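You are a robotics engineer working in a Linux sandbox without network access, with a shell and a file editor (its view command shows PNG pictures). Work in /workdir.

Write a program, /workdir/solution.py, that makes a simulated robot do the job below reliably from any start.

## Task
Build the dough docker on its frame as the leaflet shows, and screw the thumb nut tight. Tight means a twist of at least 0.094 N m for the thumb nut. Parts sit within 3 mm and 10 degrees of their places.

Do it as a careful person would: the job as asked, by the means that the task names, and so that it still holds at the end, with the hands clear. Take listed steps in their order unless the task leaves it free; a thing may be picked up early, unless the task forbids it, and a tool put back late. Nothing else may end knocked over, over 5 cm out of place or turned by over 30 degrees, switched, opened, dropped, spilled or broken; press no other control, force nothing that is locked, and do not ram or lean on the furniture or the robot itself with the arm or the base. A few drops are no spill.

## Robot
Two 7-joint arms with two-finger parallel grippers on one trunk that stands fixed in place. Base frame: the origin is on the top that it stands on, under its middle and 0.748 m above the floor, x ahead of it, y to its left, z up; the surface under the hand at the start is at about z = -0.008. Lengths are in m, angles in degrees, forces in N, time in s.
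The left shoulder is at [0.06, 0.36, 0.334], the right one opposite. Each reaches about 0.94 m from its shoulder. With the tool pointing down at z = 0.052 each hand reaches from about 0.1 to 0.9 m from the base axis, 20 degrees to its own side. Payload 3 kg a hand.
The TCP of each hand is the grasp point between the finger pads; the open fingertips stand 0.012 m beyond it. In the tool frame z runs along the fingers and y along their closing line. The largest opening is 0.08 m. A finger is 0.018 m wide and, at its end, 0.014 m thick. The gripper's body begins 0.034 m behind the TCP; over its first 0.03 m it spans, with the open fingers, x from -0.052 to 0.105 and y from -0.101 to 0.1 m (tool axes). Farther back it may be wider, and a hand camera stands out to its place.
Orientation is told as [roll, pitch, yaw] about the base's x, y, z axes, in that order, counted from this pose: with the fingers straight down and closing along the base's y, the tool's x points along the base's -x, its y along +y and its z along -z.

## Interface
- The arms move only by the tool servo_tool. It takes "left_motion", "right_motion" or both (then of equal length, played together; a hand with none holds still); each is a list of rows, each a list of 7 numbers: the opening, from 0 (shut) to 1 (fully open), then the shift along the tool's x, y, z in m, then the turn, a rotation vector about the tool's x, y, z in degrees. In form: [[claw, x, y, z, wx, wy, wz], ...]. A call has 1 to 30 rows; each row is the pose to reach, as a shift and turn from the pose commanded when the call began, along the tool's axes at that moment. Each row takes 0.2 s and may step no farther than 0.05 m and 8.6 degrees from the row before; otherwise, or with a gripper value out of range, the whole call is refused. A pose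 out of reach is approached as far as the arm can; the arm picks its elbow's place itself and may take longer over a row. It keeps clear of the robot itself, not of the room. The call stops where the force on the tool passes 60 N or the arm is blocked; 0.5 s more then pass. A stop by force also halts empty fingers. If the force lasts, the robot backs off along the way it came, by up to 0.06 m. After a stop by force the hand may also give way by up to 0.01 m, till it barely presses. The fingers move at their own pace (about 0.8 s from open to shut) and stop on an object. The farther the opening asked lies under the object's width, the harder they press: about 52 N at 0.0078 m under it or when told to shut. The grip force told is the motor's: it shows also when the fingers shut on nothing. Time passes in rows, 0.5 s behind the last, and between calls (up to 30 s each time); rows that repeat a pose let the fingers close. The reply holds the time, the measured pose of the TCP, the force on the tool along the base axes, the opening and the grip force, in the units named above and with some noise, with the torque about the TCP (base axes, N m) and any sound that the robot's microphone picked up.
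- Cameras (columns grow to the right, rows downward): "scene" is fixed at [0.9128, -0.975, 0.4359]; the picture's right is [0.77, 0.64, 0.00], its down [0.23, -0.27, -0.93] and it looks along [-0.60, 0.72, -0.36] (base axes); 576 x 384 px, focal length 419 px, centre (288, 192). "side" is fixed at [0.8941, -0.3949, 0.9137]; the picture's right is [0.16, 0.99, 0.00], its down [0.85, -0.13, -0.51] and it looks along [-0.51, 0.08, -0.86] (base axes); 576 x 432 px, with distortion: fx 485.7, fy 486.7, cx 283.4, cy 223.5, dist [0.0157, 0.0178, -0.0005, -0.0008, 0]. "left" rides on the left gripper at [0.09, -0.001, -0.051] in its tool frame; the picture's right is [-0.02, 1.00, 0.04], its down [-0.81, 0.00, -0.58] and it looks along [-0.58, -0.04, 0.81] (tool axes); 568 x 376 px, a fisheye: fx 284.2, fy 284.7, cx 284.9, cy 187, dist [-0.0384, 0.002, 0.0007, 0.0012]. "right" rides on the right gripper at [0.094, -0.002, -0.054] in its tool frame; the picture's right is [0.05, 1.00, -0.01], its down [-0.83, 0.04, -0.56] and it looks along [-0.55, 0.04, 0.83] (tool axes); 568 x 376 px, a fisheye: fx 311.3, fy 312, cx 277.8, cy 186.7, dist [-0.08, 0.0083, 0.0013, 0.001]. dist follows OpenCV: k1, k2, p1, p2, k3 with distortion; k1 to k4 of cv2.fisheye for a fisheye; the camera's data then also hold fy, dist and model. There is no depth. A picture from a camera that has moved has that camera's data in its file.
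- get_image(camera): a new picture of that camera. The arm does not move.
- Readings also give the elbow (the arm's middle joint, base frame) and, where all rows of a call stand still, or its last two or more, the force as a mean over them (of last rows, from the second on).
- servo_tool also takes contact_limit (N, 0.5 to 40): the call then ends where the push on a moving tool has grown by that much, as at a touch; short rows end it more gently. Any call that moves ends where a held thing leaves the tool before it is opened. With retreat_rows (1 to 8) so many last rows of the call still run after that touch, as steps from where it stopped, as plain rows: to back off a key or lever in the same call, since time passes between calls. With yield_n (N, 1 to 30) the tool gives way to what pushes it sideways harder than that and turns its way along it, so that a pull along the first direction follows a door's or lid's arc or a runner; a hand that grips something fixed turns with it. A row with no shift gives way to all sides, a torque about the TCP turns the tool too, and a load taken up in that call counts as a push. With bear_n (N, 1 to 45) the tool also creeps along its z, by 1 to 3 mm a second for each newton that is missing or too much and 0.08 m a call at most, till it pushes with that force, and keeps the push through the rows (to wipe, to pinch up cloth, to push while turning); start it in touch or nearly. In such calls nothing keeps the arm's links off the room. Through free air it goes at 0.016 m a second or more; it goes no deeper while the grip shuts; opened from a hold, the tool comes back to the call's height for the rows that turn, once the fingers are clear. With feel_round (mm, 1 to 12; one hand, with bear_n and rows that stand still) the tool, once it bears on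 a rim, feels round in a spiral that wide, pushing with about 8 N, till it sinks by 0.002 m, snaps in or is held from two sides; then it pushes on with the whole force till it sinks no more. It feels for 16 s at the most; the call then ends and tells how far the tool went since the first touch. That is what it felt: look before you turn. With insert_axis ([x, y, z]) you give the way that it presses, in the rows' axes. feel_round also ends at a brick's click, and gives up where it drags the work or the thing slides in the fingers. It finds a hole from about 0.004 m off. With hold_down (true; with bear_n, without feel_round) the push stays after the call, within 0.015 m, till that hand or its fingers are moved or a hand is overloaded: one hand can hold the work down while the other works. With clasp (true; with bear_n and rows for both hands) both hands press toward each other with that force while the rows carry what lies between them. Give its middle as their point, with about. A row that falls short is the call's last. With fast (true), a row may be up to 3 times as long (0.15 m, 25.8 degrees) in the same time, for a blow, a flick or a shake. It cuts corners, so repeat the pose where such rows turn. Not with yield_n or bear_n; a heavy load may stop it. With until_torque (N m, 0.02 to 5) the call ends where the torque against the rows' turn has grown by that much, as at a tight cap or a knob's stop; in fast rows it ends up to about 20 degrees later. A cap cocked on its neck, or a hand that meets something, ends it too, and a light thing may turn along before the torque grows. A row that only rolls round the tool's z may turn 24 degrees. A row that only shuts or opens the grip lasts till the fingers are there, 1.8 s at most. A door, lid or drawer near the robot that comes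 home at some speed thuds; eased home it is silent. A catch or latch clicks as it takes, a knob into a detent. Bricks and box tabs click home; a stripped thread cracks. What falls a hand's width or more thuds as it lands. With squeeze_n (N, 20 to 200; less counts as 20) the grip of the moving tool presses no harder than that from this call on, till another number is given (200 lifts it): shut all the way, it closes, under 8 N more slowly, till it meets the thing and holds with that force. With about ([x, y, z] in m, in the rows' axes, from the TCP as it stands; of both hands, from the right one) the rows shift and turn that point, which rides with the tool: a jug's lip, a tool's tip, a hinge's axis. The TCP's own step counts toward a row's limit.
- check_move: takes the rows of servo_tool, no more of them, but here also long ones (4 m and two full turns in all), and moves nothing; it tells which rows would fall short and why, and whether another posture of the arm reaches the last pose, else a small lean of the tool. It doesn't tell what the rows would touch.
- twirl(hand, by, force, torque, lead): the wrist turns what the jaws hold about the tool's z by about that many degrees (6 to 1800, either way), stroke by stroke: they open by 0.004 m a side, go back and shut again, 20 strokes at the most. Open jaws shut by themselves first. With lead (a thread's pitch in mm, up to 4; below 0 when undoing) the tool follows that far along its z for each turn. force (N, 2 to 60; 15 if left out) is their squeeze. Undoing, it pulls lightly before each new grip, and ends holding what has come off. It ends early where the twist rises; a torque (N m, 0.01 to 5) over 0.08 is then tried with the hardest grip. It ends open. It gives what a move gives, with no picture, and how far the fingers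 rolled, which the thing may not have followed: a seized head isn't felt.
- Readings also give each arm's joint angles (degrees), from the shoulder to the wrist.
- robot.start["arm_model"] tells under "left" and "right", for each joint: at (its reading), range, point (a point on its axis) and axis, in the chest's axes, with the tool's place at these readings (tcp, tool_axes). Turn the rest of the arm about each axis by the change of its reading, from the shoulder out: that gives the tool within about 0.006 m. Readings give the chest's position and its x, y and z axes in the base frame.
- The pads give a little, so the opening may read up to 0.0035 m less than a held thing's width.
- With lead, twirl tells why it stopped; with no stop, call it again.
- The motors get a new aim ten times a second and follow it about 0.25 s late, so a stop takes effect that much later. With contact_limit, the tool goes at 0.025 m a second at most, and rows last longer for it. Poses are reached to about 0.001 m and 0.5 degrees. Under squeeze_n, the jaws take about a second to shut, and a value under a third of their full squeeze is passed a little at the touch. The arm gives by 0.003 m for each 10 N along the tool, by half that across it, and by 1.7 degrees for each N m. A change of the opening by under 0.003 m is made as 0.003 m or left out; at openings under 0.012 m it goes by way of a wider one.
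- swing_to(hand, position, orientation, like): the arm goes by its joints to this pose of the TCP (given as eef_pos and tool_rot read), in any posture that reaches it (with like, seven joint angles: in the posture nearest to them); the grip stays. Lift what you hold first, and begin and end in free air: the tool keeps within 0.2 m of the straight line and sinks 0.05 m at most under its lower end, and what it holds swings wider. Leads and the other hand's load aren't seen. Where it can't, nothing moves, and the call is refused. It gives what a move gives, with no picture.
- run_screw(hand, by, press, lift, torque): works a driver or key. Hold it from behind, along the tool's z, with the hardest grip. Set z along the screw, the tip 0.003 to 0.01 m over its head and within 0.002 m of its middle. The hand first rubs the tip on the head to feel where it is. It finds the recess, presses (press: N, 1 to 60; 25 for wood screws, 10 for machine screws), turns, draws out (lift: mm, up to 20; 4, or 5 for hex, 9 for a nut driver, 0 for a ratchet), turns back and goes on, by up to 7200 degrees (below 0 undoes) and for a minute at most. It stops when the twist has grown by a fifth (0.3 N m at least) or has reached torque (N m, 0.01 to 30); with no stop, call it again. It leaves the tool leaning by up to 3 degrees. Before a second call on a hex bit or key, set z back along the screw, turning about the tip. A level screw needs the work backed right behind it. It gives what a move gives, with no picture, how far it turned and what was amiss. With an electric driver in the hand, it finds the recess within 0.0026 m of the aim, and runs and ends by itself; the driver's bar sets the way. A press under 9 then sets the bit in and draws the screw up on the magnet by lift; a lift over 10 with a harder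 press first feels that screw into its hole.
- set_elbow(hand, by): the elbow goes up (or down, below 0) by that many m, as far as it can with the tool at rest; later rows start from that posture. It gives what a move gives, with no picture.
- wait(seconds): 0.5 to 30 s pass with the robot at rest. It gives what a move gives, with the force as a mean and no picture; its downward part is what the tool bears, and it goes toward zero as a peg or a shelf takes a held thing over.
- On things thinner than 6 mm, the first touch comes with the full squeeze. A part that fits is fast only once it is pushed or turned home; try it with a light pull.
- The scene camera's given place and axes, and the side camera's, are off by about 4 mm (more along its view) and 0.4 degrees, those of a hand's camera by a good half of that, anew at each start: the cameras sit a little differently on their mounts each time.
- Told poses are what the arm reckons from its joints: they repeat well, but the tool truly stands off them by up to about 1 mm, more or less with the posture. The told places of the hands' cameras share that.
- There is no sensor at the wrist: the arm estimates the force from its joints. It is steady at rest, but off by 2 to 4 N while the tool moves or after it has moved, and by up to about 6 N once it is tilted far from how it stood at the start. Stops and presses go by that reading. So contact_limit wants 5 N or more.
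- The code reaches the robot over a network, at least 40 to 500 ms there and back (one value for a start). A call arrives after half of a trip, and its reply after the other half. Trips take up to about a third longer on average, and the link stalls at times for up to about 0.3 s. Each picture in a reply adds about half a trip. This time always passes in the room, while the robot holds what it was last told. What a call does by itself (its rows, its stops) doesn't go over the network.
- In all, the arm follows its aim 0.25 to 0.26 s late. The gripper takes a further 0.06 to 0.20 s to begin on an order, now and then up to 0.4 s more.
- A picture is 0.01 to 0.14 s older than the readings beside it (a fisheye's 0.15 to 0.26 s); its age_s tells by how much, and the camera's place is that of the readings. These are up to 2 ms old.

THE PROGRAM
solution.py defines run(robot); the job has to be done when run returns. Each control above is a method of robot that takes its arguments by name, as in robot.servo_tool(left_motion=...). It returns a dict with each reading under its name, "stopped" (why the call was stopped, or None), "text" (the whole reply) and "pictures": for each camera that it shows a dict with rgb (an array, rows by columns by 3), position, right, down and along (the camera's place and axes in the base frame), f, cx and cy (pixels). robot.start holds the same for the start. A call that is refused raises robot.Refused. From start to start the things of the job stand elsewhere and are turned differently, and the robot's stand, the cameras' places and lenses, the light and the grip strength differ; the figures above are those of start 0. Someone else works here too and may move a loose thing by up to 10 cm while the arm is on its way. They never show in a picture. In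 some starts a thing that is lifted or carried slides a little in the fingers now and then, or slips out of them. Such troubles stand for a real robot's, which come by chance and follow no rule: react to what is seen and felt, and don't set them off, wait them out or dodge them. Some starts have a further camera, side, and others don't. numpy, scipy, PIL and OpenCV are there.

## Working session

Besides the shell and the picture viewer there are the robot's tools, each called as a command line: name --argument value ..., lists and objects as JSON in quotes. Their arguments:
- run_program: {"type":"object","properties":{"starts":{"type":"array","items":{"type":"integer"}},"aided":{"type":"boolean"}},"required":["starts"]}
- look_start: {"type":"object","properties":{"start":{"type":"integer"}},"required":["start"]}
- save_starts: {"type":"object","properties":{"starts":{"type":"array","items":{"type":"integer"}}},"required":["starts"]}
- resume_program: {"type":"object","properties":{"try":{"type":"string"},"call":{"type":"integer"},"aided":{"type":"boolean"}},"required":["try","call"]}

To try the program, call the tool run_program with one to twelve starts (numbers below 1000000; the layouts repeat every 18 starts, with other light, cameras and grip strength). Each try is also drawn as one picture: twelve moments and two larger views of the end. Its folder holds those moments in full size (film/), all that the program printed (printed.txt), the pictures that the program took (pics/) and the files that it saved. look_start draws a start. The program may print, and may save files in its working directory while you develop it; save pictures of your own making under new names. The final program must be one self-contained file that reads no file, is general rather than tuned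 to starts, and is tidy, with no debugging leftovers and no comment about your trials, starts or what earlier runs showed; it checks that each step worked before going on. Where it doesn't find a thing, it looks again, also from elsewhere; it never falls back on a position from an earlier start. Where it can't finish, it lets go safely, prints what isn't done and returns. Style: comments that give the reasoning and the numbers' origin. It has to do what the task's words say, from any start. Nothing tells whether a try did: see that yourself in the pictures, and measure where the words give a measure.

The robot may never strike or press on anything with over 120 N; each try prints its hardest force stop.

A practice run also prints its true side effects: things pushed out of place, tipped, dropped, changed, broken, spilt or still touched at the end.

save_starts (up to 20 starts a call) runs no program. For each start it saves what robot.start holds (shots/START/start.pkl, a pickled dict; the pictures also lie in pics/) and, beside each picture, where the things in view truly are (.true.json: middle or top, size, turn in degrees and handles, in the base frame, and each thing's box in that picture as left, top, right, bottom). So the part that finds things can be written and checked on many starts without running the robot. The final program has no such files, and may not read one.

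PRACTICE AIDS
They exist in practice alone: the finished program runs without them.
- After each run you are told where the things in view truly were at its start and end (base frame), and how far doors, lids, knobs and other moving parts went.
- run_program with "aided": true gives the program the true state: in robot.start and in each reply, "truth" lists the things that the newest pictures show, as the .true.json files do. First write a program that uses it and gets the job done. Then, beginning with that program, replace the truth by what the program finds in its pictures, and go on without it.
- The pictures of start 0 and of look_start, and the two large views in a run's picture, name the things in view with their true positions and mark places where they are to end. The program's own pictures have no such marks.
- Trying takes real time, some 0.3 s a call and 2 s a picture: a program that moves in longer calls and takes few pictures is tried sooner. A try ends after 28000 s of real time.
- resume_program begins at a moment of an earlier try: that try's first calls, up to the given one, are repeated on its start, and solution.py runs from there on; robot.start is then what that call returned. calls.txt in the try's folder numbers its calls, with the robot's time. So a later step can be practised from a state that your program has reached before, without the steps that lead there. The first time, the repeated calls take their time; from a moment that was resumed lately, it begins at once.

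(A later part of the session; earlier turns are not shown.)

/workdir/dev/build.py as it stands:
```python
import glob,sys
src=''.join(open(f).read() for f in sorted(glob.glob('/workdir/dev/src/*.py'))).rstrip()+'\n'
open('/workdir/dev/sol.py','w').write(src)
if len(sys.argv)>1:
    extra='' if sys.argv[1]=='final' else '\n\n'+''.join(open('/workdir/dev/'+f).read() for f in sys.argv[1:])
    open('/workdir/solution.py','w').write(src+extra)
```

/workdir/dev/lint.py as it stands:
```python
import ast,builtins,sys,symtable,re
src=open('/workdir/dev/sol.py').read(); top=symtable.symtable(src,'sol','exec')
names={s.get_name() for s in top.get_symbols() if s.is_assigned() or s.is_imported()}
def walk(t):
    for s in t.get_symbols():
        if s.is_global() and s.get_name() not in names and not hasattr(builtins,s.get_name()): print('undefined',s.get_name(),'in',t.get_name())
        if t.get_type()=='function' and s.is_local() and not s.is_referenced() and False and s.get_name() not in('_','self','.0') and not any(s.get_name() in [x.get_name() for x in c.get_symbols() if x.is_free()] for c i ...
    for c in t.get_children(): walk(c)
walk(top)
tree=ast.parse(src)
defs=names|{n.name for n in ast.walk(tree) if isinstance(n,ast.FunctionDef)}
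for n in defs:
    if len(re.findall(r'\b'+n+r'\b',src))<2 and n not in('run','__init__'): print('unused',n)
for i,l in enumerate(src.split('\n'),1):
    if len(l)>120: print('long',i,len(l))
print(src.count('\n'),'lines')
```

View /workdir/view/a.png

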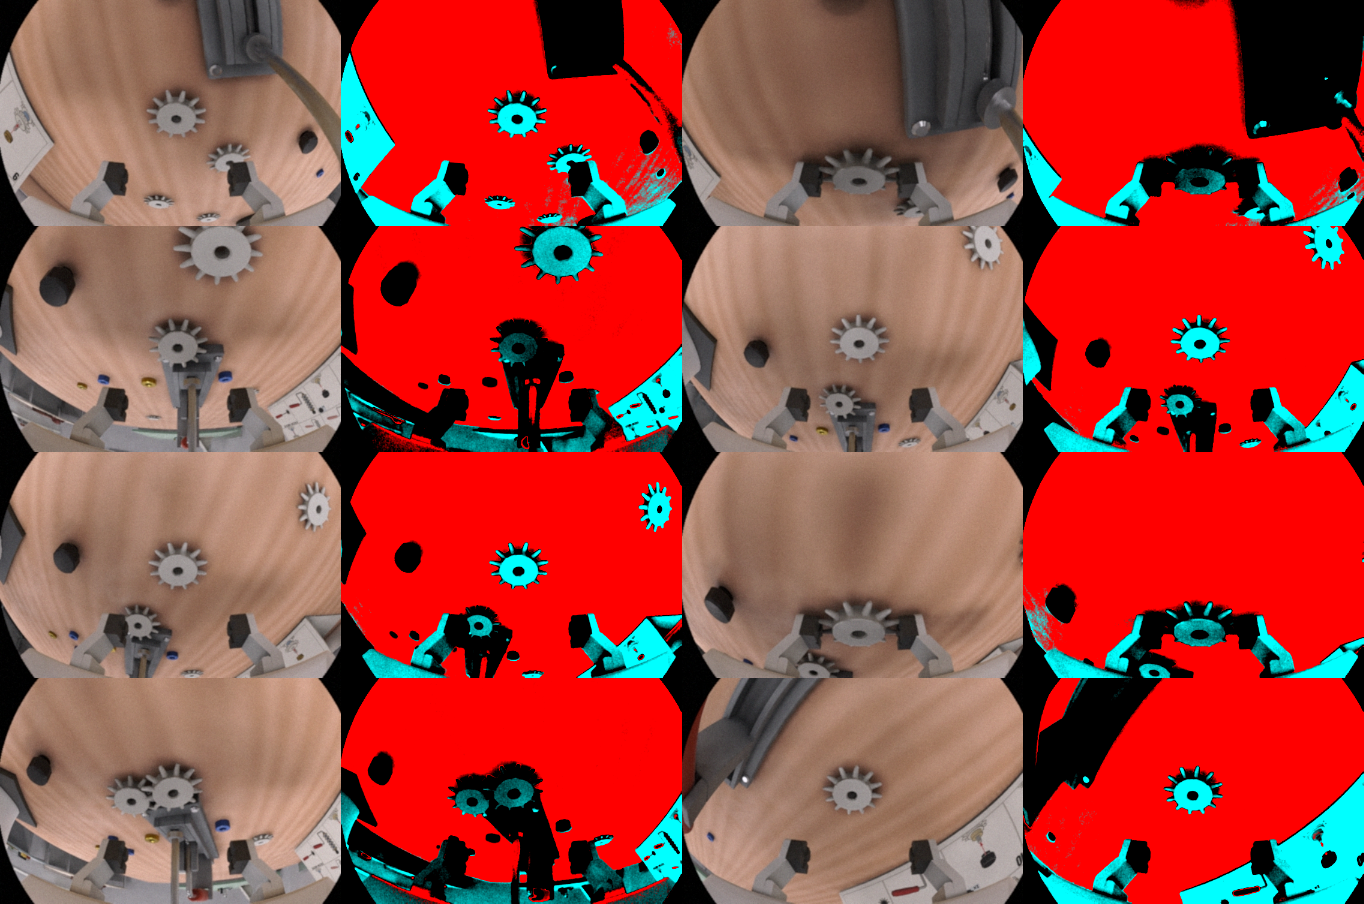

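```bash
cd /workdir/dev; python3 build.py final; python3 lint.py; cp -r src src_bak11; wc -l ../solution.py; df -h /workdir | tail -1
```

```text
1799 lines
1799 ../solution.py
/dev/vda        252G   18G   65G  21% /
```

run_program --starts '[460,461,462,463,464,465,466,467,468,469,470,471]'

```text
start 460: the program ran to its end; ended at 1239 s after 635 calls; force stops 0; side effects: none; picture: runs/060_start460/film.png
truly, at the start (base frame, m): end bush middle [0.631, -0.223, -0.005], turned -17.0 degrees; spiked disc middle [0.161, 0.105, -0.004], turned -129.0 degrees; spacer middle [0.423, -0.067, -0.004], turned -44.0 degrees; spiked disc middle [0.096, 0.172, -0.004], turned 131.0 degrees; spacer middle [0.349, -0.36, -0.004], turned -136.0 degrees; spiked disc middle [0.144, -0.01, -0.004], turned 174.0 degrees; spacer middle [0.348, 0.022, -0.004], turned -32.0 degrees; spiked disc middle [0.47, -0.128, -0.004], turned -13.0 degrees; spacer middle [0.388, 0.072, -0.004], turned 176.0 degrees; spiked disc middle [0.46, -0.018, -0.004], turned 10.0 degrees; spacer middle [0.37, -0.274, -0.004], turned 176.0 degrees; spiked disc middle [0.302, -0.152, -0.004], turned 44.0 degrees; end bush middle [0.226, -0.09, -0.005], turned -70.0 degrees; thumb nut middle [0.453, -0.346, 0.001], turned -22.0 degrees; leaflet middle [0.632, 0.048, 0.115], turned -36.0 degrees; docker frame middle [0.347, -0.112, 0.08], turned -47.0 degrees
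truly, at the end (base frame, m): end bush middle [0.285, -0.044, 0.142], turned -21.0 degrees; spiked disc middle [0.285, -0.044, 0.094], turned -106.0 degrees; spacer middle [0.284, -0.044, 0.064], turned -173.0 degrees; spiked disc middle [0.285, -0.044, 0.133], turned 13.0 degrees; spacer middle [0.285, -0.044, 0.123], turned -92.0 degrees; spiked disc middle [0.284, -0.045, 0.055], turned 104.0 degrees; spacer middle [0.284, -0.044, 0.045], turned -31.0 degrees; spiked disc middle [0.285, -0.044, 0.113], turned -106.0 degrees; spacer middle [0.284, -0.044, 0.084], turned -92.0 degrees; spiked disc middle [0.284, -0.044, 0.074], turned 41.0 degrees; spacer middle [0.285, -0.044, 0.103], turned 177.0 degrees; spiked disc middle [0.284, -0.044, 0.035], turned 104.0 degrees; end bush middle [0.284, -0.044, 0.026], turned 6.0 degrees; thumb nut middle [0.285, -0.043, 0.158], turned 46.0 degrees
Trying again: the end bush is no longer where it was.
Trying again: the spacer has slid in the fingers.
Trying again: no hand can get at the end bush.
All parts are on the axle, and the thumb nut is tight.

start 461: the program ran to its end; ended at 1192 s after 526 calls; force stops 0; side effects: none; picture: runs/060_start461/film.png
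truly, at the start (base frame, m): end bush middle [0.454, -0.474, 0.001], turned 73.0 degrees; spiked disc middle [0.571, -0.134, 0.003], turned 130.0 degrees; spacer middle [0.541, -0.059, 0.002], turned 146.0 degrees; spiked disc middle [0.349, -0.081, 0.003], turned -23.0 degrees; spacer middle [0.73, -0.339, 0.002], turned 137.0 degrees; spiked disc middle [0.645, -0.393, 0.003], turned 41.0 degrees; spacer middle [0.356, -0.203, 0.002], turned 96.0 degrees; spiked disc middle [0.631, -0.271, 0.003], turned 164.0 degrees; spacer middle [0.832, -0.297, 0.002], turned 164.0 degrees; spiked disc middle [0.52, -0.415, 0.003], turned 113.0 degrees; spacer middle [0.698, -0.183, 0.002], turned 90.0 degrees; spiked disc middle [0.237, -0.142, 0.003], turned -95.0 degrees; end bush middle [0.21, 0.029, 0.001], turned -22.0 degrees; thumb nut middle [0.458, -0.095, 0.008], turned 24.0 degrees; leaflet middle [0.688, 0.048, 0.127], turned -41.0 degrees; docker frame middle [0.5, -0.248, 0.093], turned -39.0 degrees
truly, at the end (base frame, m): end bush middle [0.424, -0.186, 0.036], turned 118.0 degrees; spiked disc middle [0.424, -0.186, 0.066], turned 112.0 degrees; spacer middle [0.424, -0.186, 0.077], turned 145.0 degrees; spiked disc middle [0.424, -0.186, 0.045], turned -39.0 degrees; spacer middle [0.425, -0.185, 0.119], turned 133.0 degrees; spiked disc middle [0.425, -0.184, 0.15], turned 21.0 degrees; spacer middle [0.424, -0.186, 0.056], turned 99.0 degrees; spiked disc middle [0.425, -0.185, 0.108], turned 52.0 degrees; spacer middle [0.425, -0.185, 0.14], turned 165.0 degrees; spiked disc middle [0.425, -0.185, 0.129], turned 110.0 degrees; spacer middle [0.424, -0.185, 0.098], turned 92.0 degrees; spiked disc middle [0.424, -0.185, 0.087], turned -100.0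 degrees; end bush middle [0.425, -0.184, 0.16], turned -21.0 degrees; thumb nut middle [0.426, -0.184, 0.177], turned -25.0 degrees
All parts are on the axle, and the thumb nut is tight.

start 462: the program ran to its end; ended at 938 s after 538 calls; force stops 0; side effects: none; picture: runs/060_start462/film.png
truly, at the start (base frame, m): end bush middle [0.253, -0.247, 0.001], turned 1.0 degrees; spiked disc middle [0.139, 0.0, 0.003], turned 120.0 degrees; spacer middle [0.558, -0.48, 0.002], turned 31.0 degrees; spiked disc middle [0.052, -0.204, 0.003], turned 55.0 degrees; spacer middle [0.535, -0.359, 0.002], turned 104.0 degrees; spiked disc middle [0.633, -0.473, 0.003], turned -177.0 degrees; spacer middle [0.474, -0.108, 0.002], turned 155.0 degrees; spiked disc middle [0.495, -0.241, 0.003], turned 13.0 degrees; spacer middle [0.416, -0.077, 0.002], turned -113.0 degrees; spiked disc middle [0.281, -0.343, 0.003], turned -21.0 degrees; spacer middle [0.318, -0.163, 0.002], turned -150.0 degrees; spiked disc middle [0.659, -0.38, 0.003], turned 71.0 degrees; end bush middle [0.2, -0.075, 0.001], turned 147.0 degrees; thumb nut middle [0.425, -0.181, 0.008], turned -86.0 degrees; leaflet middle [0.627, -0.02, 0.123], turned -49.0 degrees; docker frame middle [0.416, -0.311, 0.089], turned -50.0 degrees
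truly, at the end (base frame, m): end bush middle [0.357, -0.24, 0.034], turned -48.0 degrees; spiked disc middle [0.358, -0.239, 0.083], turned 97.0 degrees; spacer middle [0.358, -0.239, 0.133], turned 14.0 degrees; spiked disc middle [0.359, -0.238, 0.143], turned 37.0 degrees; spacer middle [0.358, -0.239, 0.113], turned 104.0 degrees; spiked disc middle [0.358, -0.239, 0.123], turned -172.0 degrees; spacer middle [0.358, -0.239, 0.093], turned 154.0 degrees; spiked disc middle [0.357, -0.239, 0.063], turned 7.0 degrees; spacer middle [0.357, -0.24, 0.073], turned -119.0 degrees; spiked disc middle [0.357, -0.24, 0.043], turned 96.0 degrees; spacer middle [0.357, -0.239, 0.053], turned -165.0 degrees; spiked disc middle [0.358, -0.239, 0.103], turned 68.0 degrees; end bush middle [0.359, -0.238, 0.153], turned 145.0 degrees; thumb nut middle [0.359, -0.238, 0.169], turned -164.0 degrees
Trying again: the spiked disc is no longer where it was.
All parts are on the axle, and the thumb nut is tight.

start 463: the program ran to its end; ended at 1134 s after 595 calls; force stops 0; side effects: none; picture: runs/060_start463/film.png
truly, at the start (base frame, m): end bush middle [0.499, -0.382, 0.003], turned -177.0 degrees; spiked disc middle [0.307, -0.081, 0.005], turned 27.0 degrees; spacer middle [0.234, -0.382, 0.004], turned -32.0 degrees; spiked disc middle [0.225, 0.014, 0.005], turned 107.0 degrees; spacer middle [0.506, -0.552, 0.004], turned 49.0 degrees; spiked disc middle [0.228, -0.247, 0.005], turned -104.0 degrees; spacer middle [0.271, -0.449, 0.004], turned -124.0 degrees; spiked disc middle [0.483, -0.002, 0.005], turned -79.0 degrees; spacer middle [0.491, -0.451, 0.004], turned 60.0 degrees; spiked disc middle [0.435, -0.2, 0.005], turned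 -51.0 degrees; spacer middle [0.348, -0.516, 0.004], turned -15.0 degrees; spiked disc middle [0.42, -0.111, 0.005], turned -39.0 degrees; end bush middle [0.41, -0.41, 0.003], turned -150.0 degrees; thumb nut middle [0.451, -0.279, 0.01], turned 169.0 degrees; docker frame middle [0.353, -0.375, 0.095], turned -88.0 degrees; leaflet middle [0.68, -0.336, 0.124], turned -78.0 degrees
truly, at the end (base frame, m): end bush middle [0.35, -0.276, 0.038], turned 165.0 degrees; spiked disc middle [0.351, -0.276, 0.109], turned 32.0 degrees; spacer middle [0.351, -0.276, 0.057], turned 47.0 degrees; spiked disc middle [0.351, -0.276, 0.151], turned 91.0 degrees; spacer middle [0.351, -0.276, 0.141], turned 48.0 degrees; spiked disc middle [0.351, -0.277, 0.068], turned 90.0 degrees; spacer middle [0.351, -0.276, 0.078], turned 24.0 degrees; spiked disc middle [0.351, -0.276, 0.13], turned -89.0 degrees; spacer middle [0.351, -0.276, 0.099], turned 59.0 degrees; spiked disc middle [0.35, -0.276, 0.047], turned -57.0 degrees; spacer middle [0.351, -0.276, 0.12], turned -46.0 degrees; spiked disc middle [0.351, -0.276, 0.089], turned -58.0 degrees; end bush middle [0.351, -0.276, 0.161], turned 167.0 degrees; thumb nut middle [0.352, -0.277, 0.178], turned -76.0 degrees
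Trying again: the fingers did not close on the end bush.
All parts are on the axle, and the thumb nut is tight.

start 464: the program ran to its end; ended at 1232 s after 598 calls; force stops 0; side effects: none; picture: runs/060_start464/film.png
truly, at the start (base frame, m): end bush middle [0.209, 0.183, 0.0], turned 177.0 degrees; spiked disc middle [0.583, 0.191, 0.001], turned -86.0 degrees; spacer middle [0.521, 0.399, 0.001], turned 177.0 degrees; spiked disc middle [0.56, 0.523, 0.001], turned -1.0 degrees; spacer middle [0.643, 0.441, 0.001], turned -169.0 degrees; spiked disc middle [0.504, 0.211, 0.001], turned 127.0 degrees; spacer middle [0.441, 0.107, 0.001], turned 108.0 degrees; spiked disc middle [0.251, -0.034, 0.001], turned 42.0 degrees; spacer middle [0.238, 0.131, 0.001], turned -124.0 degrees; spiked disc middle [0.291, 0.464, 0.001], turned -73.0 degrees; spacer middle [0.292, 0.086, 0.001], turned 113.0 degrees; spiked disc middle [0.313, 0.368, 0.001], turned -60.0 degrees; end bush middle [0.066, 0.105, 0.0], turned 59.0 degrees; thumb nut middle [0.478, 0.063, 0.007], turned -80.0 degrees; leaflet middle [0.671, 0.011, 0.128], turned -142.0 degrees; docker frame middle [0.406, 0.217, 0.09], turned -136.0 degrees
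truly, at the end (base frame, m): end bush middle [0.476, 0.284, 0.034], turned -169.0 degrees; spiked disc middle [0.476, 0.284, 0.064], turned -76.0 degrees; spacer middle [0.476, 0.285, 0.053], turned -166.0 degrees; spiked disc middle [0.476, 0.284, 0.146], turned -17.0 degrees; spacer middle [0.476, 0.284, 0.095], turned -169.0 degrees; spiked disc middle [0.476, 0.284, 0.043], turned -77.0 degrees; spacer middle [0.475, 0.284, 0.074], turned -133.0 degrees; spiked disc middle [0.476, 0.284, 0.126], turned 44.0 degrees; spacer middle [0.476, 0.284, 0.136], turned -79.0 degrees; spiked disc middle [0.476, 0.284, 0.105], turned -107.0 degrees; spacer middle [0.476, 0.284, 0.115], turned 124.0 degrees; spiked disc middle [0.476, 0.284, 0.084], turned 13.0 degrees; end bush middle [0.476, 0.284, 0.156], turned -1.0 degrees; thumb nut middle [0.476, 0.284, 0.173], turned 120.0 degrees
Trying again: the spacer has slid in the fingers.
Trying again: the spiked disc slipped out of the fingers.
All parts are on the axle, and the thumb nut is tight.

start 465: the program ran to its end; ended at 992 s after 570 calls; force stops 0; side effects: none; picture: runs/060_start465/film.png
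truly, at the start (base frame, m): end bush middle [0.414, -0.494, 0.004], turned 68.0 degrees; spiked disc middle [0.109, -0.054, 0.005], turned 154.0 degrees; spacer middle [0.42, -0.319, 0.005], turned 154.0 degrees; spiked disc middle [0.476, -0.196, 0.005], turned -58.0 degrees; spacer middle [0.167, -0.202, 0.005], turned -94.0 degrees; spiked disc middle [0.336, -0.267, 0.005], turned 18.0 degrees; spacer middle [0.272, -0.434, 0.005], turned 111.0 degrees; spiked disc middle [0.446, -0.094, 0.005], turned -166.0 degrees; spacer middle [0.618, -0.198, 0.005], turned 81.0 degrees; spiked disc middle [0.637, -0.4, 0.005], turned -72.0 degrees; spacer middle [0.264, -0.279, 0.005], turned -72.0 degrees; spiked disc middle [0.217, -0.132, 0.005], turned 37.0 degrees; end bush middle [0.596, -0.305, 0.004], turned 72.0 degrees; thumb nut middle [0.412, -0.371, 0.01], turned -19.0 degrees; docker frame middle [0.454, -0.261, 0.09], turned -46.0 degrees; leaflet middle [0.617, 0.028, 0.13], turned -45.0 degrees
truly, at the end (base frame, m): end bush middle [0.388, -0.194, 0.153], turned 82.0 degrees; spiked disc middle [0.388, -0.194, 0.124], turned 162.0 degrees; spacer middle [0.388, -0.194, 0.055], turned 156.0 degrees; spiked disc middle [0.388, -0.194, 0.045], turned 133.0 degrees; spacer middle [0.388, -0.194, 0.094], turned -95.0 degrees; spiked disc middle [0.388, -0.194, 0.065], turned 165.0 degrees; spacer middle [0.388, -0.194, 0.134], turned 139.0 degrees; spiked disc middle [0.388, -0.194, 0.084], turned -136.0 degrees; spacer middle [0.388, -0.194, 0.114], turned 79.0 degrees; spiked disc middle [0.388, -0.194, 0.144], turned -84.0 degrees; spacer middle [0.388, -0.194, 0.075], turned -41.0 degrees; spiked disc middle [0.388, -0.194, 0.104], turned 13.0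 degrees; end bush middle [0.388, -0.194, 0.036], turned -23.0 degrees; thumb nut middle [0.389, -0.194, 0.169], turned -14.0 degrees
Trying again: no hand can get at the spiked disc.
All parts are on the axle, and the thumb nut is tight.

start 466: the program ran to its end; ended at 1182 s after 610 calls; force stops 0; side effects: none; picture: runs/060_start466/film.png
truly, at the start (base frame, m): end bush middle [0.476, -0.444, -0.003], turned -35.0 degrees; spiked disc middle [0.067, -0.174, -0.001], turned 65.0 degrees; spacer middle [0.324, -0.459, -0.002], turned -139.0 degrees; spiked disc middle [0.334, 0.135, -0.001], turned -145.0 degrees; spacer middle [0.342, -0.495, -0.002], turned 33.0 degrees; spiked disc middle [0.232, -0.285, -0.001], turned 49.0 degrees; spacer middle [0.47, -0.153, -0.002], turned 106.0 degrees; spiked disc middle [0.169, -0.179, -0.001], turned -94.0 degrees; spacer middle [0.231, -0.178, -0.002], turned -126.0 degrees; spiked disc middle [0.307, -0.295, -0.001], turned -91.0 degrees; spacer middle [0.338, -0.39, -0.002], turned -110.0 degrees; spiked disc middle [0.06, 0.083, -0.001], turned -114.0 degrees; end bush middle [0.385, -0.065, -0.003], turned -46.0 degrees; thumb nut middle [0.534, -0.207, 0.004], turned 48.0 degrees; leaflet middle [0.616, -0.033, 0.117], turned -51.0 degrees; docker frame middle [0.401, -0.23, 0.083], turned -47.0 degrees
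truly, at the end (base frame, m): end bush middle [0.339, -0.165, 0.145], turned -33.0 degrees; spiked disc middle [0.34, -0.164, 0.097], turned 105.0 degrees; spacer middle [0.339, -0.164, 0.107], turned -135.0 degrees; spiked disc middle [0.339, -0.164, 0.116], turned -164.0 degrees; spacer middle [0.339, -0.164, 0.126], turned 35.0 degrees; spiked disc middle [0.34, -0.164, 0.058], turned 46.0 degrees; spacer middle [0.34, -0.164, 0.067], turned 130.0 degrees; spiked disc middle [0.34, -0.164, 0.077], turned -75.0 degrees; spacer middle [0.34, -0.164, 0.048], turned 175.0 degrees; spiked disc middle [0.34, -0.164, 0.038], turned -45.0 degrees; spacer middle [0.339, -0.164, 0.087], turned -61.0 degrees; spiked disc middle [0.339, -0.164, 0.136], turned -45.0 degrees; end bush middle [0.34, -0.164, 0.029], turned -49.0 degrees; thumb nut middle [0.339, -0.165, 0.161], turned 31.0 degrees
All parts are on the axle, and the thumb nut is tight.

start 467: the program ran to its end; ended at 1146 s after 617 calls; force stops 0; side effects: none; picture: runs/060_start467/film.png
truly, at the start (base frame, m): end bush middle [0.595, -0.143, -0.002], turned 83.0 degrees; spiked disc middle [0.217, 0.017, 0.0], turned -38.0 degrees; spacer middle [0.44, -0.44, -0.001], turned -106.0 degrees; spiked disc middle [0.351, -0.105, 0.0], turned 17.0 degrees; spacer middle [0.646, -0.39, -0.001], turned 107.0 degrees; spiked disc middle [0.146, -0.106, 0.0], turned 116.0 degrees; spacer middle [0.427, -0.138, -0.001], turned 108.0 degrees; spiked disc middle [0.462, -0.055, 0.0], turned 149.0 degrees; spacer middle [0.473, -0.401, -0.001], turned 38.0 degrees; spiked disc middle [0.317, -0.26, 0.0], turned -135.0 degrees; spacer middle [0.707, -0.296, -0.001], turned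 -99.0 degrees; spiked disc middle [0.194, -0.349, 0.0], turned -124.0 degrees; end bush middle [0.558, -0.324, -0.002], turned -132.0 degrees; thumb nut middle [0.563, -0.195, 0.005], turned -3.0 degrees; docker frame middle [0.463, -0.223, 0.09], turned -39.0 degrees; leaflet middle [0.664, 0.037, 0.119], turned -48.0 degrees
truly, at the end (base frame, m): end bush middle [0.388, -0.162, 0.033], turned 130.0 degrees; spiked disc middle [0.388, -0.161, 0.126], turned -40.0 degrees; spacer middle [0.388, -0.162, 0.094], turned -112.0 degrees; spiked disc middle [0.388, -0.162, 0.042], turned -9.0 degrees; spacer middle [0.388, -0.161, 0.136], turned 92.0 degrees; spiked disc middle [0.388, -0.161, 0.105], turned 140.0 degrees; spacer middle [0.388, -0.162, 0.052], turned 102.0 degrees; spiked disc middle [0.388, -0.162, 0.063], turned 140.0 degrees; spacer middle [0.388, -0.161, 0.073], turned 33.0 degrees; spiked disc middle [0.388, -0.161, 0.084], turned -100.0 degrees; spacer middle [0.388, -0.161, 0.115], turned -82.0 degrees; spiked disc middle [0.388, -0.161, 0.147], turned 170.0 degrees; end bush middle [0.388, -0.161, 0.156], turned -125.0 degrees; thumb nut middle [0.389, -0.161, 0.174], turned -166.0 degrees
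Trying again: the spiked disc is no longer where it was.
Trying again: the spiked disc is no longer where it was.
All parts are on the axle, and the thumb nut is tight.

start 468: the program ran to its end; ended at 1100 s after 628 calls; force stops 0; side effects: none; picture: runs/060_start468/film.png
truly, at the start (base frame, m): end bush middle [0.317, -0.448, -0.004], turned 95.0 degrees; spiked disc middle [0.587, -0.561, -0.003], turned 28.0 degrees; spacer middle [0.435, -0.219, -0.003], turned 34.0 degrees; spiked disc middle [0.279, 0.019, -0.003], turned -107.0 degrees; spacer middle [0.056, -0.202, -0.003], turned -129.0 degrees; spiked disc middle [0.154, 0.028, -0.003], turned -106.0 degrees; spacer middle [0.375, -0.415, -0.003], turned 46.0 degrees; spiked disc middle [0.546, -0.235, -0.003], turned -8.0 degrees; spacer middle [0.329, -0.361, -0.003], turned -158.0 degrees; spiked disc middle [0.364, -0.137, -0.003], turned 54.0 degrees; spacer middle [0.665, -0.52, -0.003], turned -127.0 degrees; spiked disc middle [0.281, -0.126, -0.003], turned -72.0 degrees; end bush middle [0.379, -0.311, -0.004], turned -104.0 degrees; thumb nut middle [0.217, -0.211, 0.002], turned -175.0 degrees; leaflet middle [0.687, -0.055, 0.125], turned -40.0 degrees; docker frame middle [0.438, -0.287, 0.083], turned -43.0 degrees
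truly, at the end (base frame, m): end bush middle [0.369, -0.222, 0.146], turned 135.0 degrees; spiked disc middle [0.369, -0.222, 0.137], turned 48.0 degrees; spacer middle [0.369, -0.223, 0.067], turned 145.0 degrees; spiked disc middle [0.369, -0.222, 0.097], turned -101.0 degrees; spacer middle [0.369, -0.222, 0.107], turned -116.0 degrees; spiked disc middle [0.369, -0.222, 0.117], turned -160.0 degrees; spacer middle [0.369, -0.222, 0.087], turned 71.0 degrees; spiked disc middle [0.369, -0.222, 0.077], turned -134.0 degrees; spacer middle [0.369, -0.222, 0.047], turned 173.0 degrees; spiked disc middle [0.369, -0.223, 0.037], turned -11.0 degrees; spacer middle [0.369, -0.222, 0.127], turned -125.0 degrees; spiked disc middle [0.369, -0.222, 0.057], turned -70.0 degrees; end bush middle [0.369, -0.223, 0.028], turned -102.0 degrees; thumb nut middle [0.37, -0.222, 0.163], turned 173.0 degrees
Trying again: the spiked disc has slid in the fingers.
Trying again: the spiked disc has slid in the fingers.
Trying again: the spiked disc has slid in the fingers.
All parts are on the axle, and the thumb nut is tight.

start 469: the program ran to its end; ended at 1214 s after 563 calls; force stops 0; side effects: none; picture: runs/060_start469/film.png
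truly, at the start (base frame, m): end bush middle [0.175, 0.117, 0.002], turned -106.0 degrees; spiked disc middle [0.725, 0.427, 0.003], turned -64.0 degrees; spacer middle [0.313, 0.014, 0.003], turned -180.0 degrees; spiked disc middle [0.519, 0.343, 0.003], turned 88.0 degrees; spacer middle [0.103, 0.168, 0.003], turned 31.0 degrees; spiked disc middle [0.53, 0.244, 0.003], turned -141.0 degrees; spacer middle [0.246, -0.014, 0.003], turned 170.0 degrees; spiked disc middle [0.661, 0.165, 0.003], turned 172.0 degrees; spacer middle [0.293, 0.332, 0.003], turned -70.0 degrees; spiked disc middle [0.466, 0.458, 0.003], turned -84.0 degrees; spacer middle [0.248, 0.248, 0.003], turned -169.0 degrees; spiked disc middle [0.316, 0.253, 0.003], turned -135.0 degrees; end bush middle [0.446, 0.07, 0.002], turned -150.0 degrees; thumb nut middle [0.579, 0.321, 0.008], turned -76.0 degrees; leaflet middle [0.525, -0.121, 0.13], turned -150.0 degrees; docker frame middle [0.337, 0.117, 0.091], turned -141.0 degrees
truly, at the end (base frame, m): end bush middle [0.412, 0.175, 0.156], turned -105.0 degrees; spiked disc middle [0.412, 0.175, 0.147], turned -81.0 degrees; spacer middle [0.411, 0.176, 0.075], turned -140.0 degrees; spiked disc middle [0.412, 0.176, 0.085], turned 69.0 degrees; spacer middle [0.412, 0.175, 0.137], turned 32.0 degrees; spiked disc middle [0.412, 0.176, 0.065], turned 158.0 degrees; spacer middle [0.412, 0.175, 0.116], turned 163.0 degrees; spiked disc middle [0.412, 0.176, 0.106], turned 161.0 degrees; spacer middle [0.412, 0.176, 0.096], turned -68.0 degrees; spiked disc middle [0.412, 0.175, 0.126], turned -81.0 degrees; spacer middle [0.412, 0.176, 0.055], turned -119.0 degrees; spiked disc middle [0.412, 0.176, 0.044], turned -144.0 degrees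; end bush middle [0.411, 0.176, 0.035], turned -31.0 degrees; thumb nut middle [0.412, 0.174, 0.173], turned 65.0 degrees
All parts are on the axle, and the thumb nut is tight.

start 470: the program ran to its end; ended at 1231 s after 593 calls; force stops 0; side effects: none; picture: runs/060_start470/film.png
truly, at the start (base frame, m): end bush middle [0.329, -0.065, 0.001], turned -99.0 degrees; spiked disc middle [0.273, -0.19, 0.002], turned -95.0 degrees; spacer middle [0.455, -0.154, 0.002], turned 7.0 degrees; spiked disc middle [0.441, 0.189, 0.002], turned -125.0 degrees; spacer middle [0.494, -0.43, 0.002], turned -27.0 degrees; spiked disc middle [0.118, -0.063, 0.002], turned -19.0 degrees; spacer middle [0.333, -0.487, 0.002], turned -8.0 degrees; spiked disc middle [0.451, -0.035, 0.002], turned -46.0 degrees; spacer middle [0.259, -0.269, 0.002], turned 104.0 degrees; spiked disc middle [0.533, -0.264, 0.002], turned -22.0 degrees; spacer middle [0.336, -0.436, 0.002], turned 48.0 degrees; spiked disc middle [0.265, -0.445, 0.002], turned 90.0 degrees; end bush middle [0.564, -0.155, 0.001], turned -12.0 degrees; thumb nut middle [0.517, 0.078, 0.007], turned 137.0 degrees; leaflet middle [0.715, -0.21, 0.124], turned -81.0 degrees; docker frame middle [0.399, -0.259, 0.088], turned -86.0 degrees
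truly, at the end (base frame, m): end bush middle [0.393, -0.169, 0.033], turned -36.0 degrees; spiked disc middle [0.394, -0.168, 0.042], turned -58.0 degrees; spacer middle [0.394, -0.168, 0.052], turned -104.0 degrees; spiked disc middle [0.395, -0.168, 0.142], turned -144.0 degrees; spacer middle [0.395, -0.169, 0.112], turned -28.0 degrees; spiked disc middle [0.395, -0.169, 0.102], turned 33.0 degrees; spacer middle [0.395, -0.168, 0.132], turned 36.0 degrees; spiked disc middle [0.394, -0.168, 0.062], turned -57.0 degrees; spacer middle [0.394, -0.168, 0.072], turned 149.0 degrees; spiked disc middle [0.394, -0.168, 0.082], turned -27.0 degrees; spacer middle [0.395, -0.168, 0.092], turned 91.0 degrees; spiked disc middle [0.395, -0.168, 0.122], turned 154.0 degrees; end bush middle [0.396, -0.168, 0.151], turned 49.0 degrees; thumb nut middle [0.395, -0.168, 0.168], turned -79.0 degrees
Trying again: the fingers did not close on the spacer.
All parts are on the axle, and the thumb nut is tight.

start 471: the program ran to its end; ended at 1367 s after 584 calls; force stops 0; side effects: none; picture: runs/060_start471/film.png
truly, at the start (base frame, m): end bush middle [0.218, 0.135, -0.001], turned 149.0 degrees; spiked disc middle [0.645, 0.457, 0.0], turned -118.0 degrees; spacer middle [0.367, 0.244, 0.0], turned -59.0 degrees; spiked disc middle [0.683, 0.282, 0.0], turned 159.0 degrees; spacer middle [0.373, 0.058, 0.0], turned 126.0 degrees; spiked disc middle [0.54, 0.26, 0.0], turned -165.0 degrees; spacer middle [0.408, 0.103, 0.0], turned 130.0 degrees; spiked disc middle [0.58, 0.178, 0.0], turned -57.0 degrees; spacer middle [0.299, 0.224, 0.0], turned -132.0 degrees; spiked disc middle [0.333, 0.323, 0.0], turned -47.0 degrees; spacer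 middle [0.109, 0.135, 0.0], turned -137.0 degrees; spiked disc middle [0.431, 0.426, 0.0], turned -50.0 degrees; end bush middle [0.275, 0.01, -0.001], turned 23.0 degrees; thumb nut middle [0.182, 0.186, 0.006], turned 114.0 degrees; leaflet middle [0.61, -0.101, 0.118], turned -141.0 degrees; docker frame middle [0.362, 0.139, 0.088], turned -138.0 degrees
truly, at the end (base frame, m): end bush middle [0.435, 0.204, 0.032], turned 153.0 degrees; spiked disc middle [0.435, 0.203, 0.144], turned -136.0 degrees; spacer middle [0.435, 0.203, 0.052], turned -43.0 degrees; spiked disc middle [0.435, 0.203, 0.123], turned 164.0 degrees; spacer middle [0.435, 0.203, 0.113], turned 114.0 degrees; spiked disc middle [0.434, 0.204, 0.041], turned -137.0 degrees; spacer middle [0.434, 0.204, 0.072], turned 132.0 degrees; spiked disc middle [0.434, 0.204, 0.062], turned -16.0 degrees; spacer middle [0.435, 0.203, 0.093], turned -71.0 degrees; spiked disc middle [0.434, 0.203, 0.082], turned 44.0 degrees; spacer middle [0.435, 0.203, 0.133], turned -158.0 degrees; spiked disc middle [0.435, 0.203, 0.103], turned -47.0 degrees; end bush middle [0.435, 0.203, 0.153], turned 121.0 degrees; thumb nut middle [0.435, 0.203, 0.17], turned 131.0 degrees
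All parts are on the axle, and the thumb nut is tight.
```

```bash
cd /workdir; cmp solution.py runs/060_start471/solution.py && echo "same file as run"; ls runs/060_start460/film | tail -4; for s in $(seq 460 471); do echo -n "$s: "; grep -c twirl runs/060_start$s/calls.txt; done | tr '\n' ' '; echo; grep twirl runs/060_start460/calls.txt | tail -3 | cut -c1-300; grep -n -i -E "open\(|pickle|truth|start [0-9]|debug|imwrite" solution.py
```

```text
same file as run
08_697s.png
09_819s.png
10_1077s.png
11_1239s.png
460: 4 461: 4 462: 3 463: 4 464: 3 465: 3 466: 4 467: 4 468: 3 469: 4 470: 4 471: 4 
600 1162.3 s twirl
612 1194.2 s twirl
623 1220.8 s twirl
```

View /workdir/runs/060_start464/film.png

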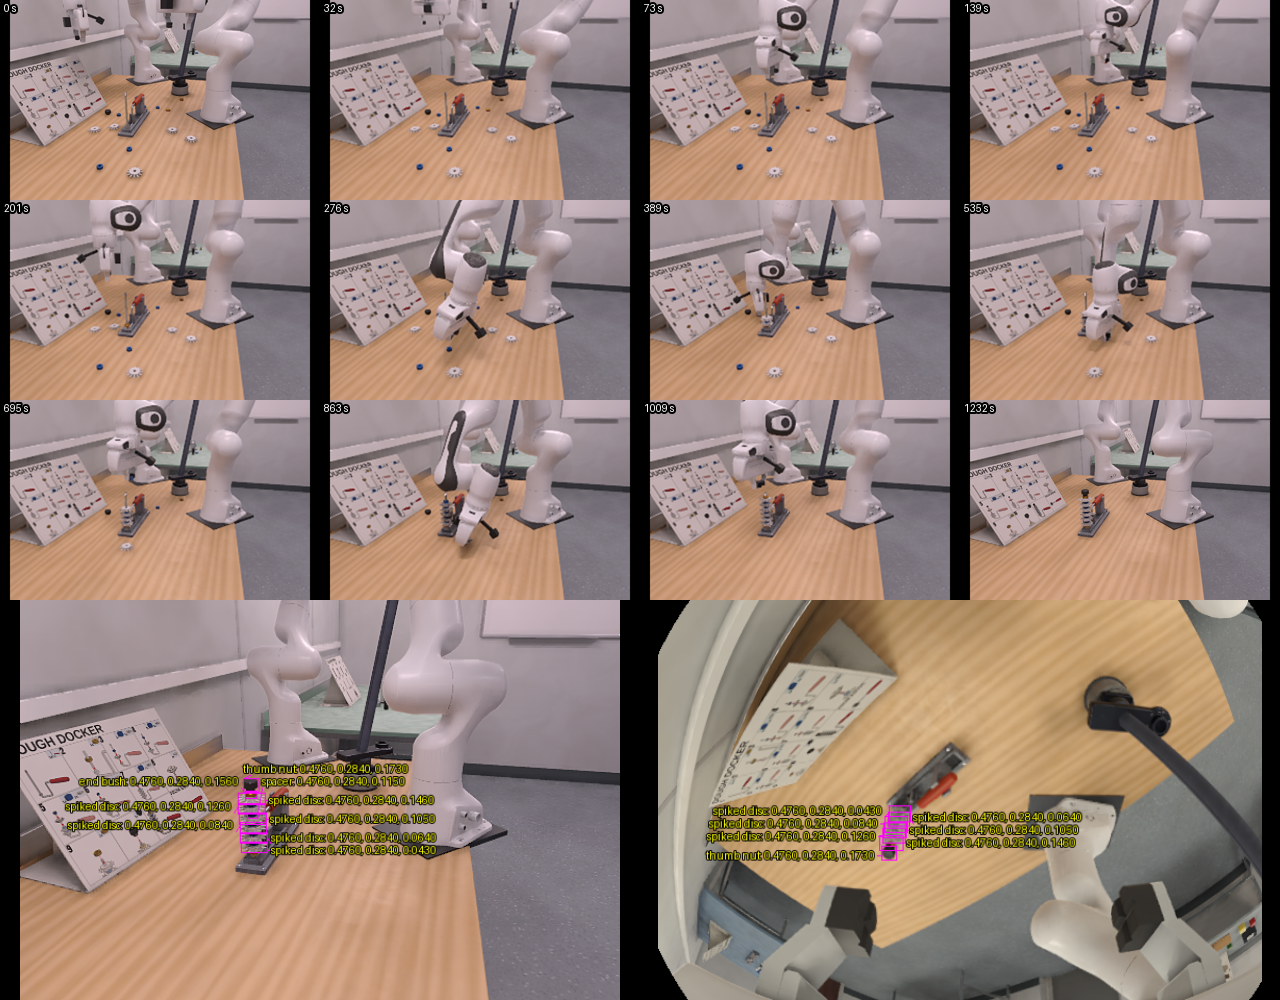

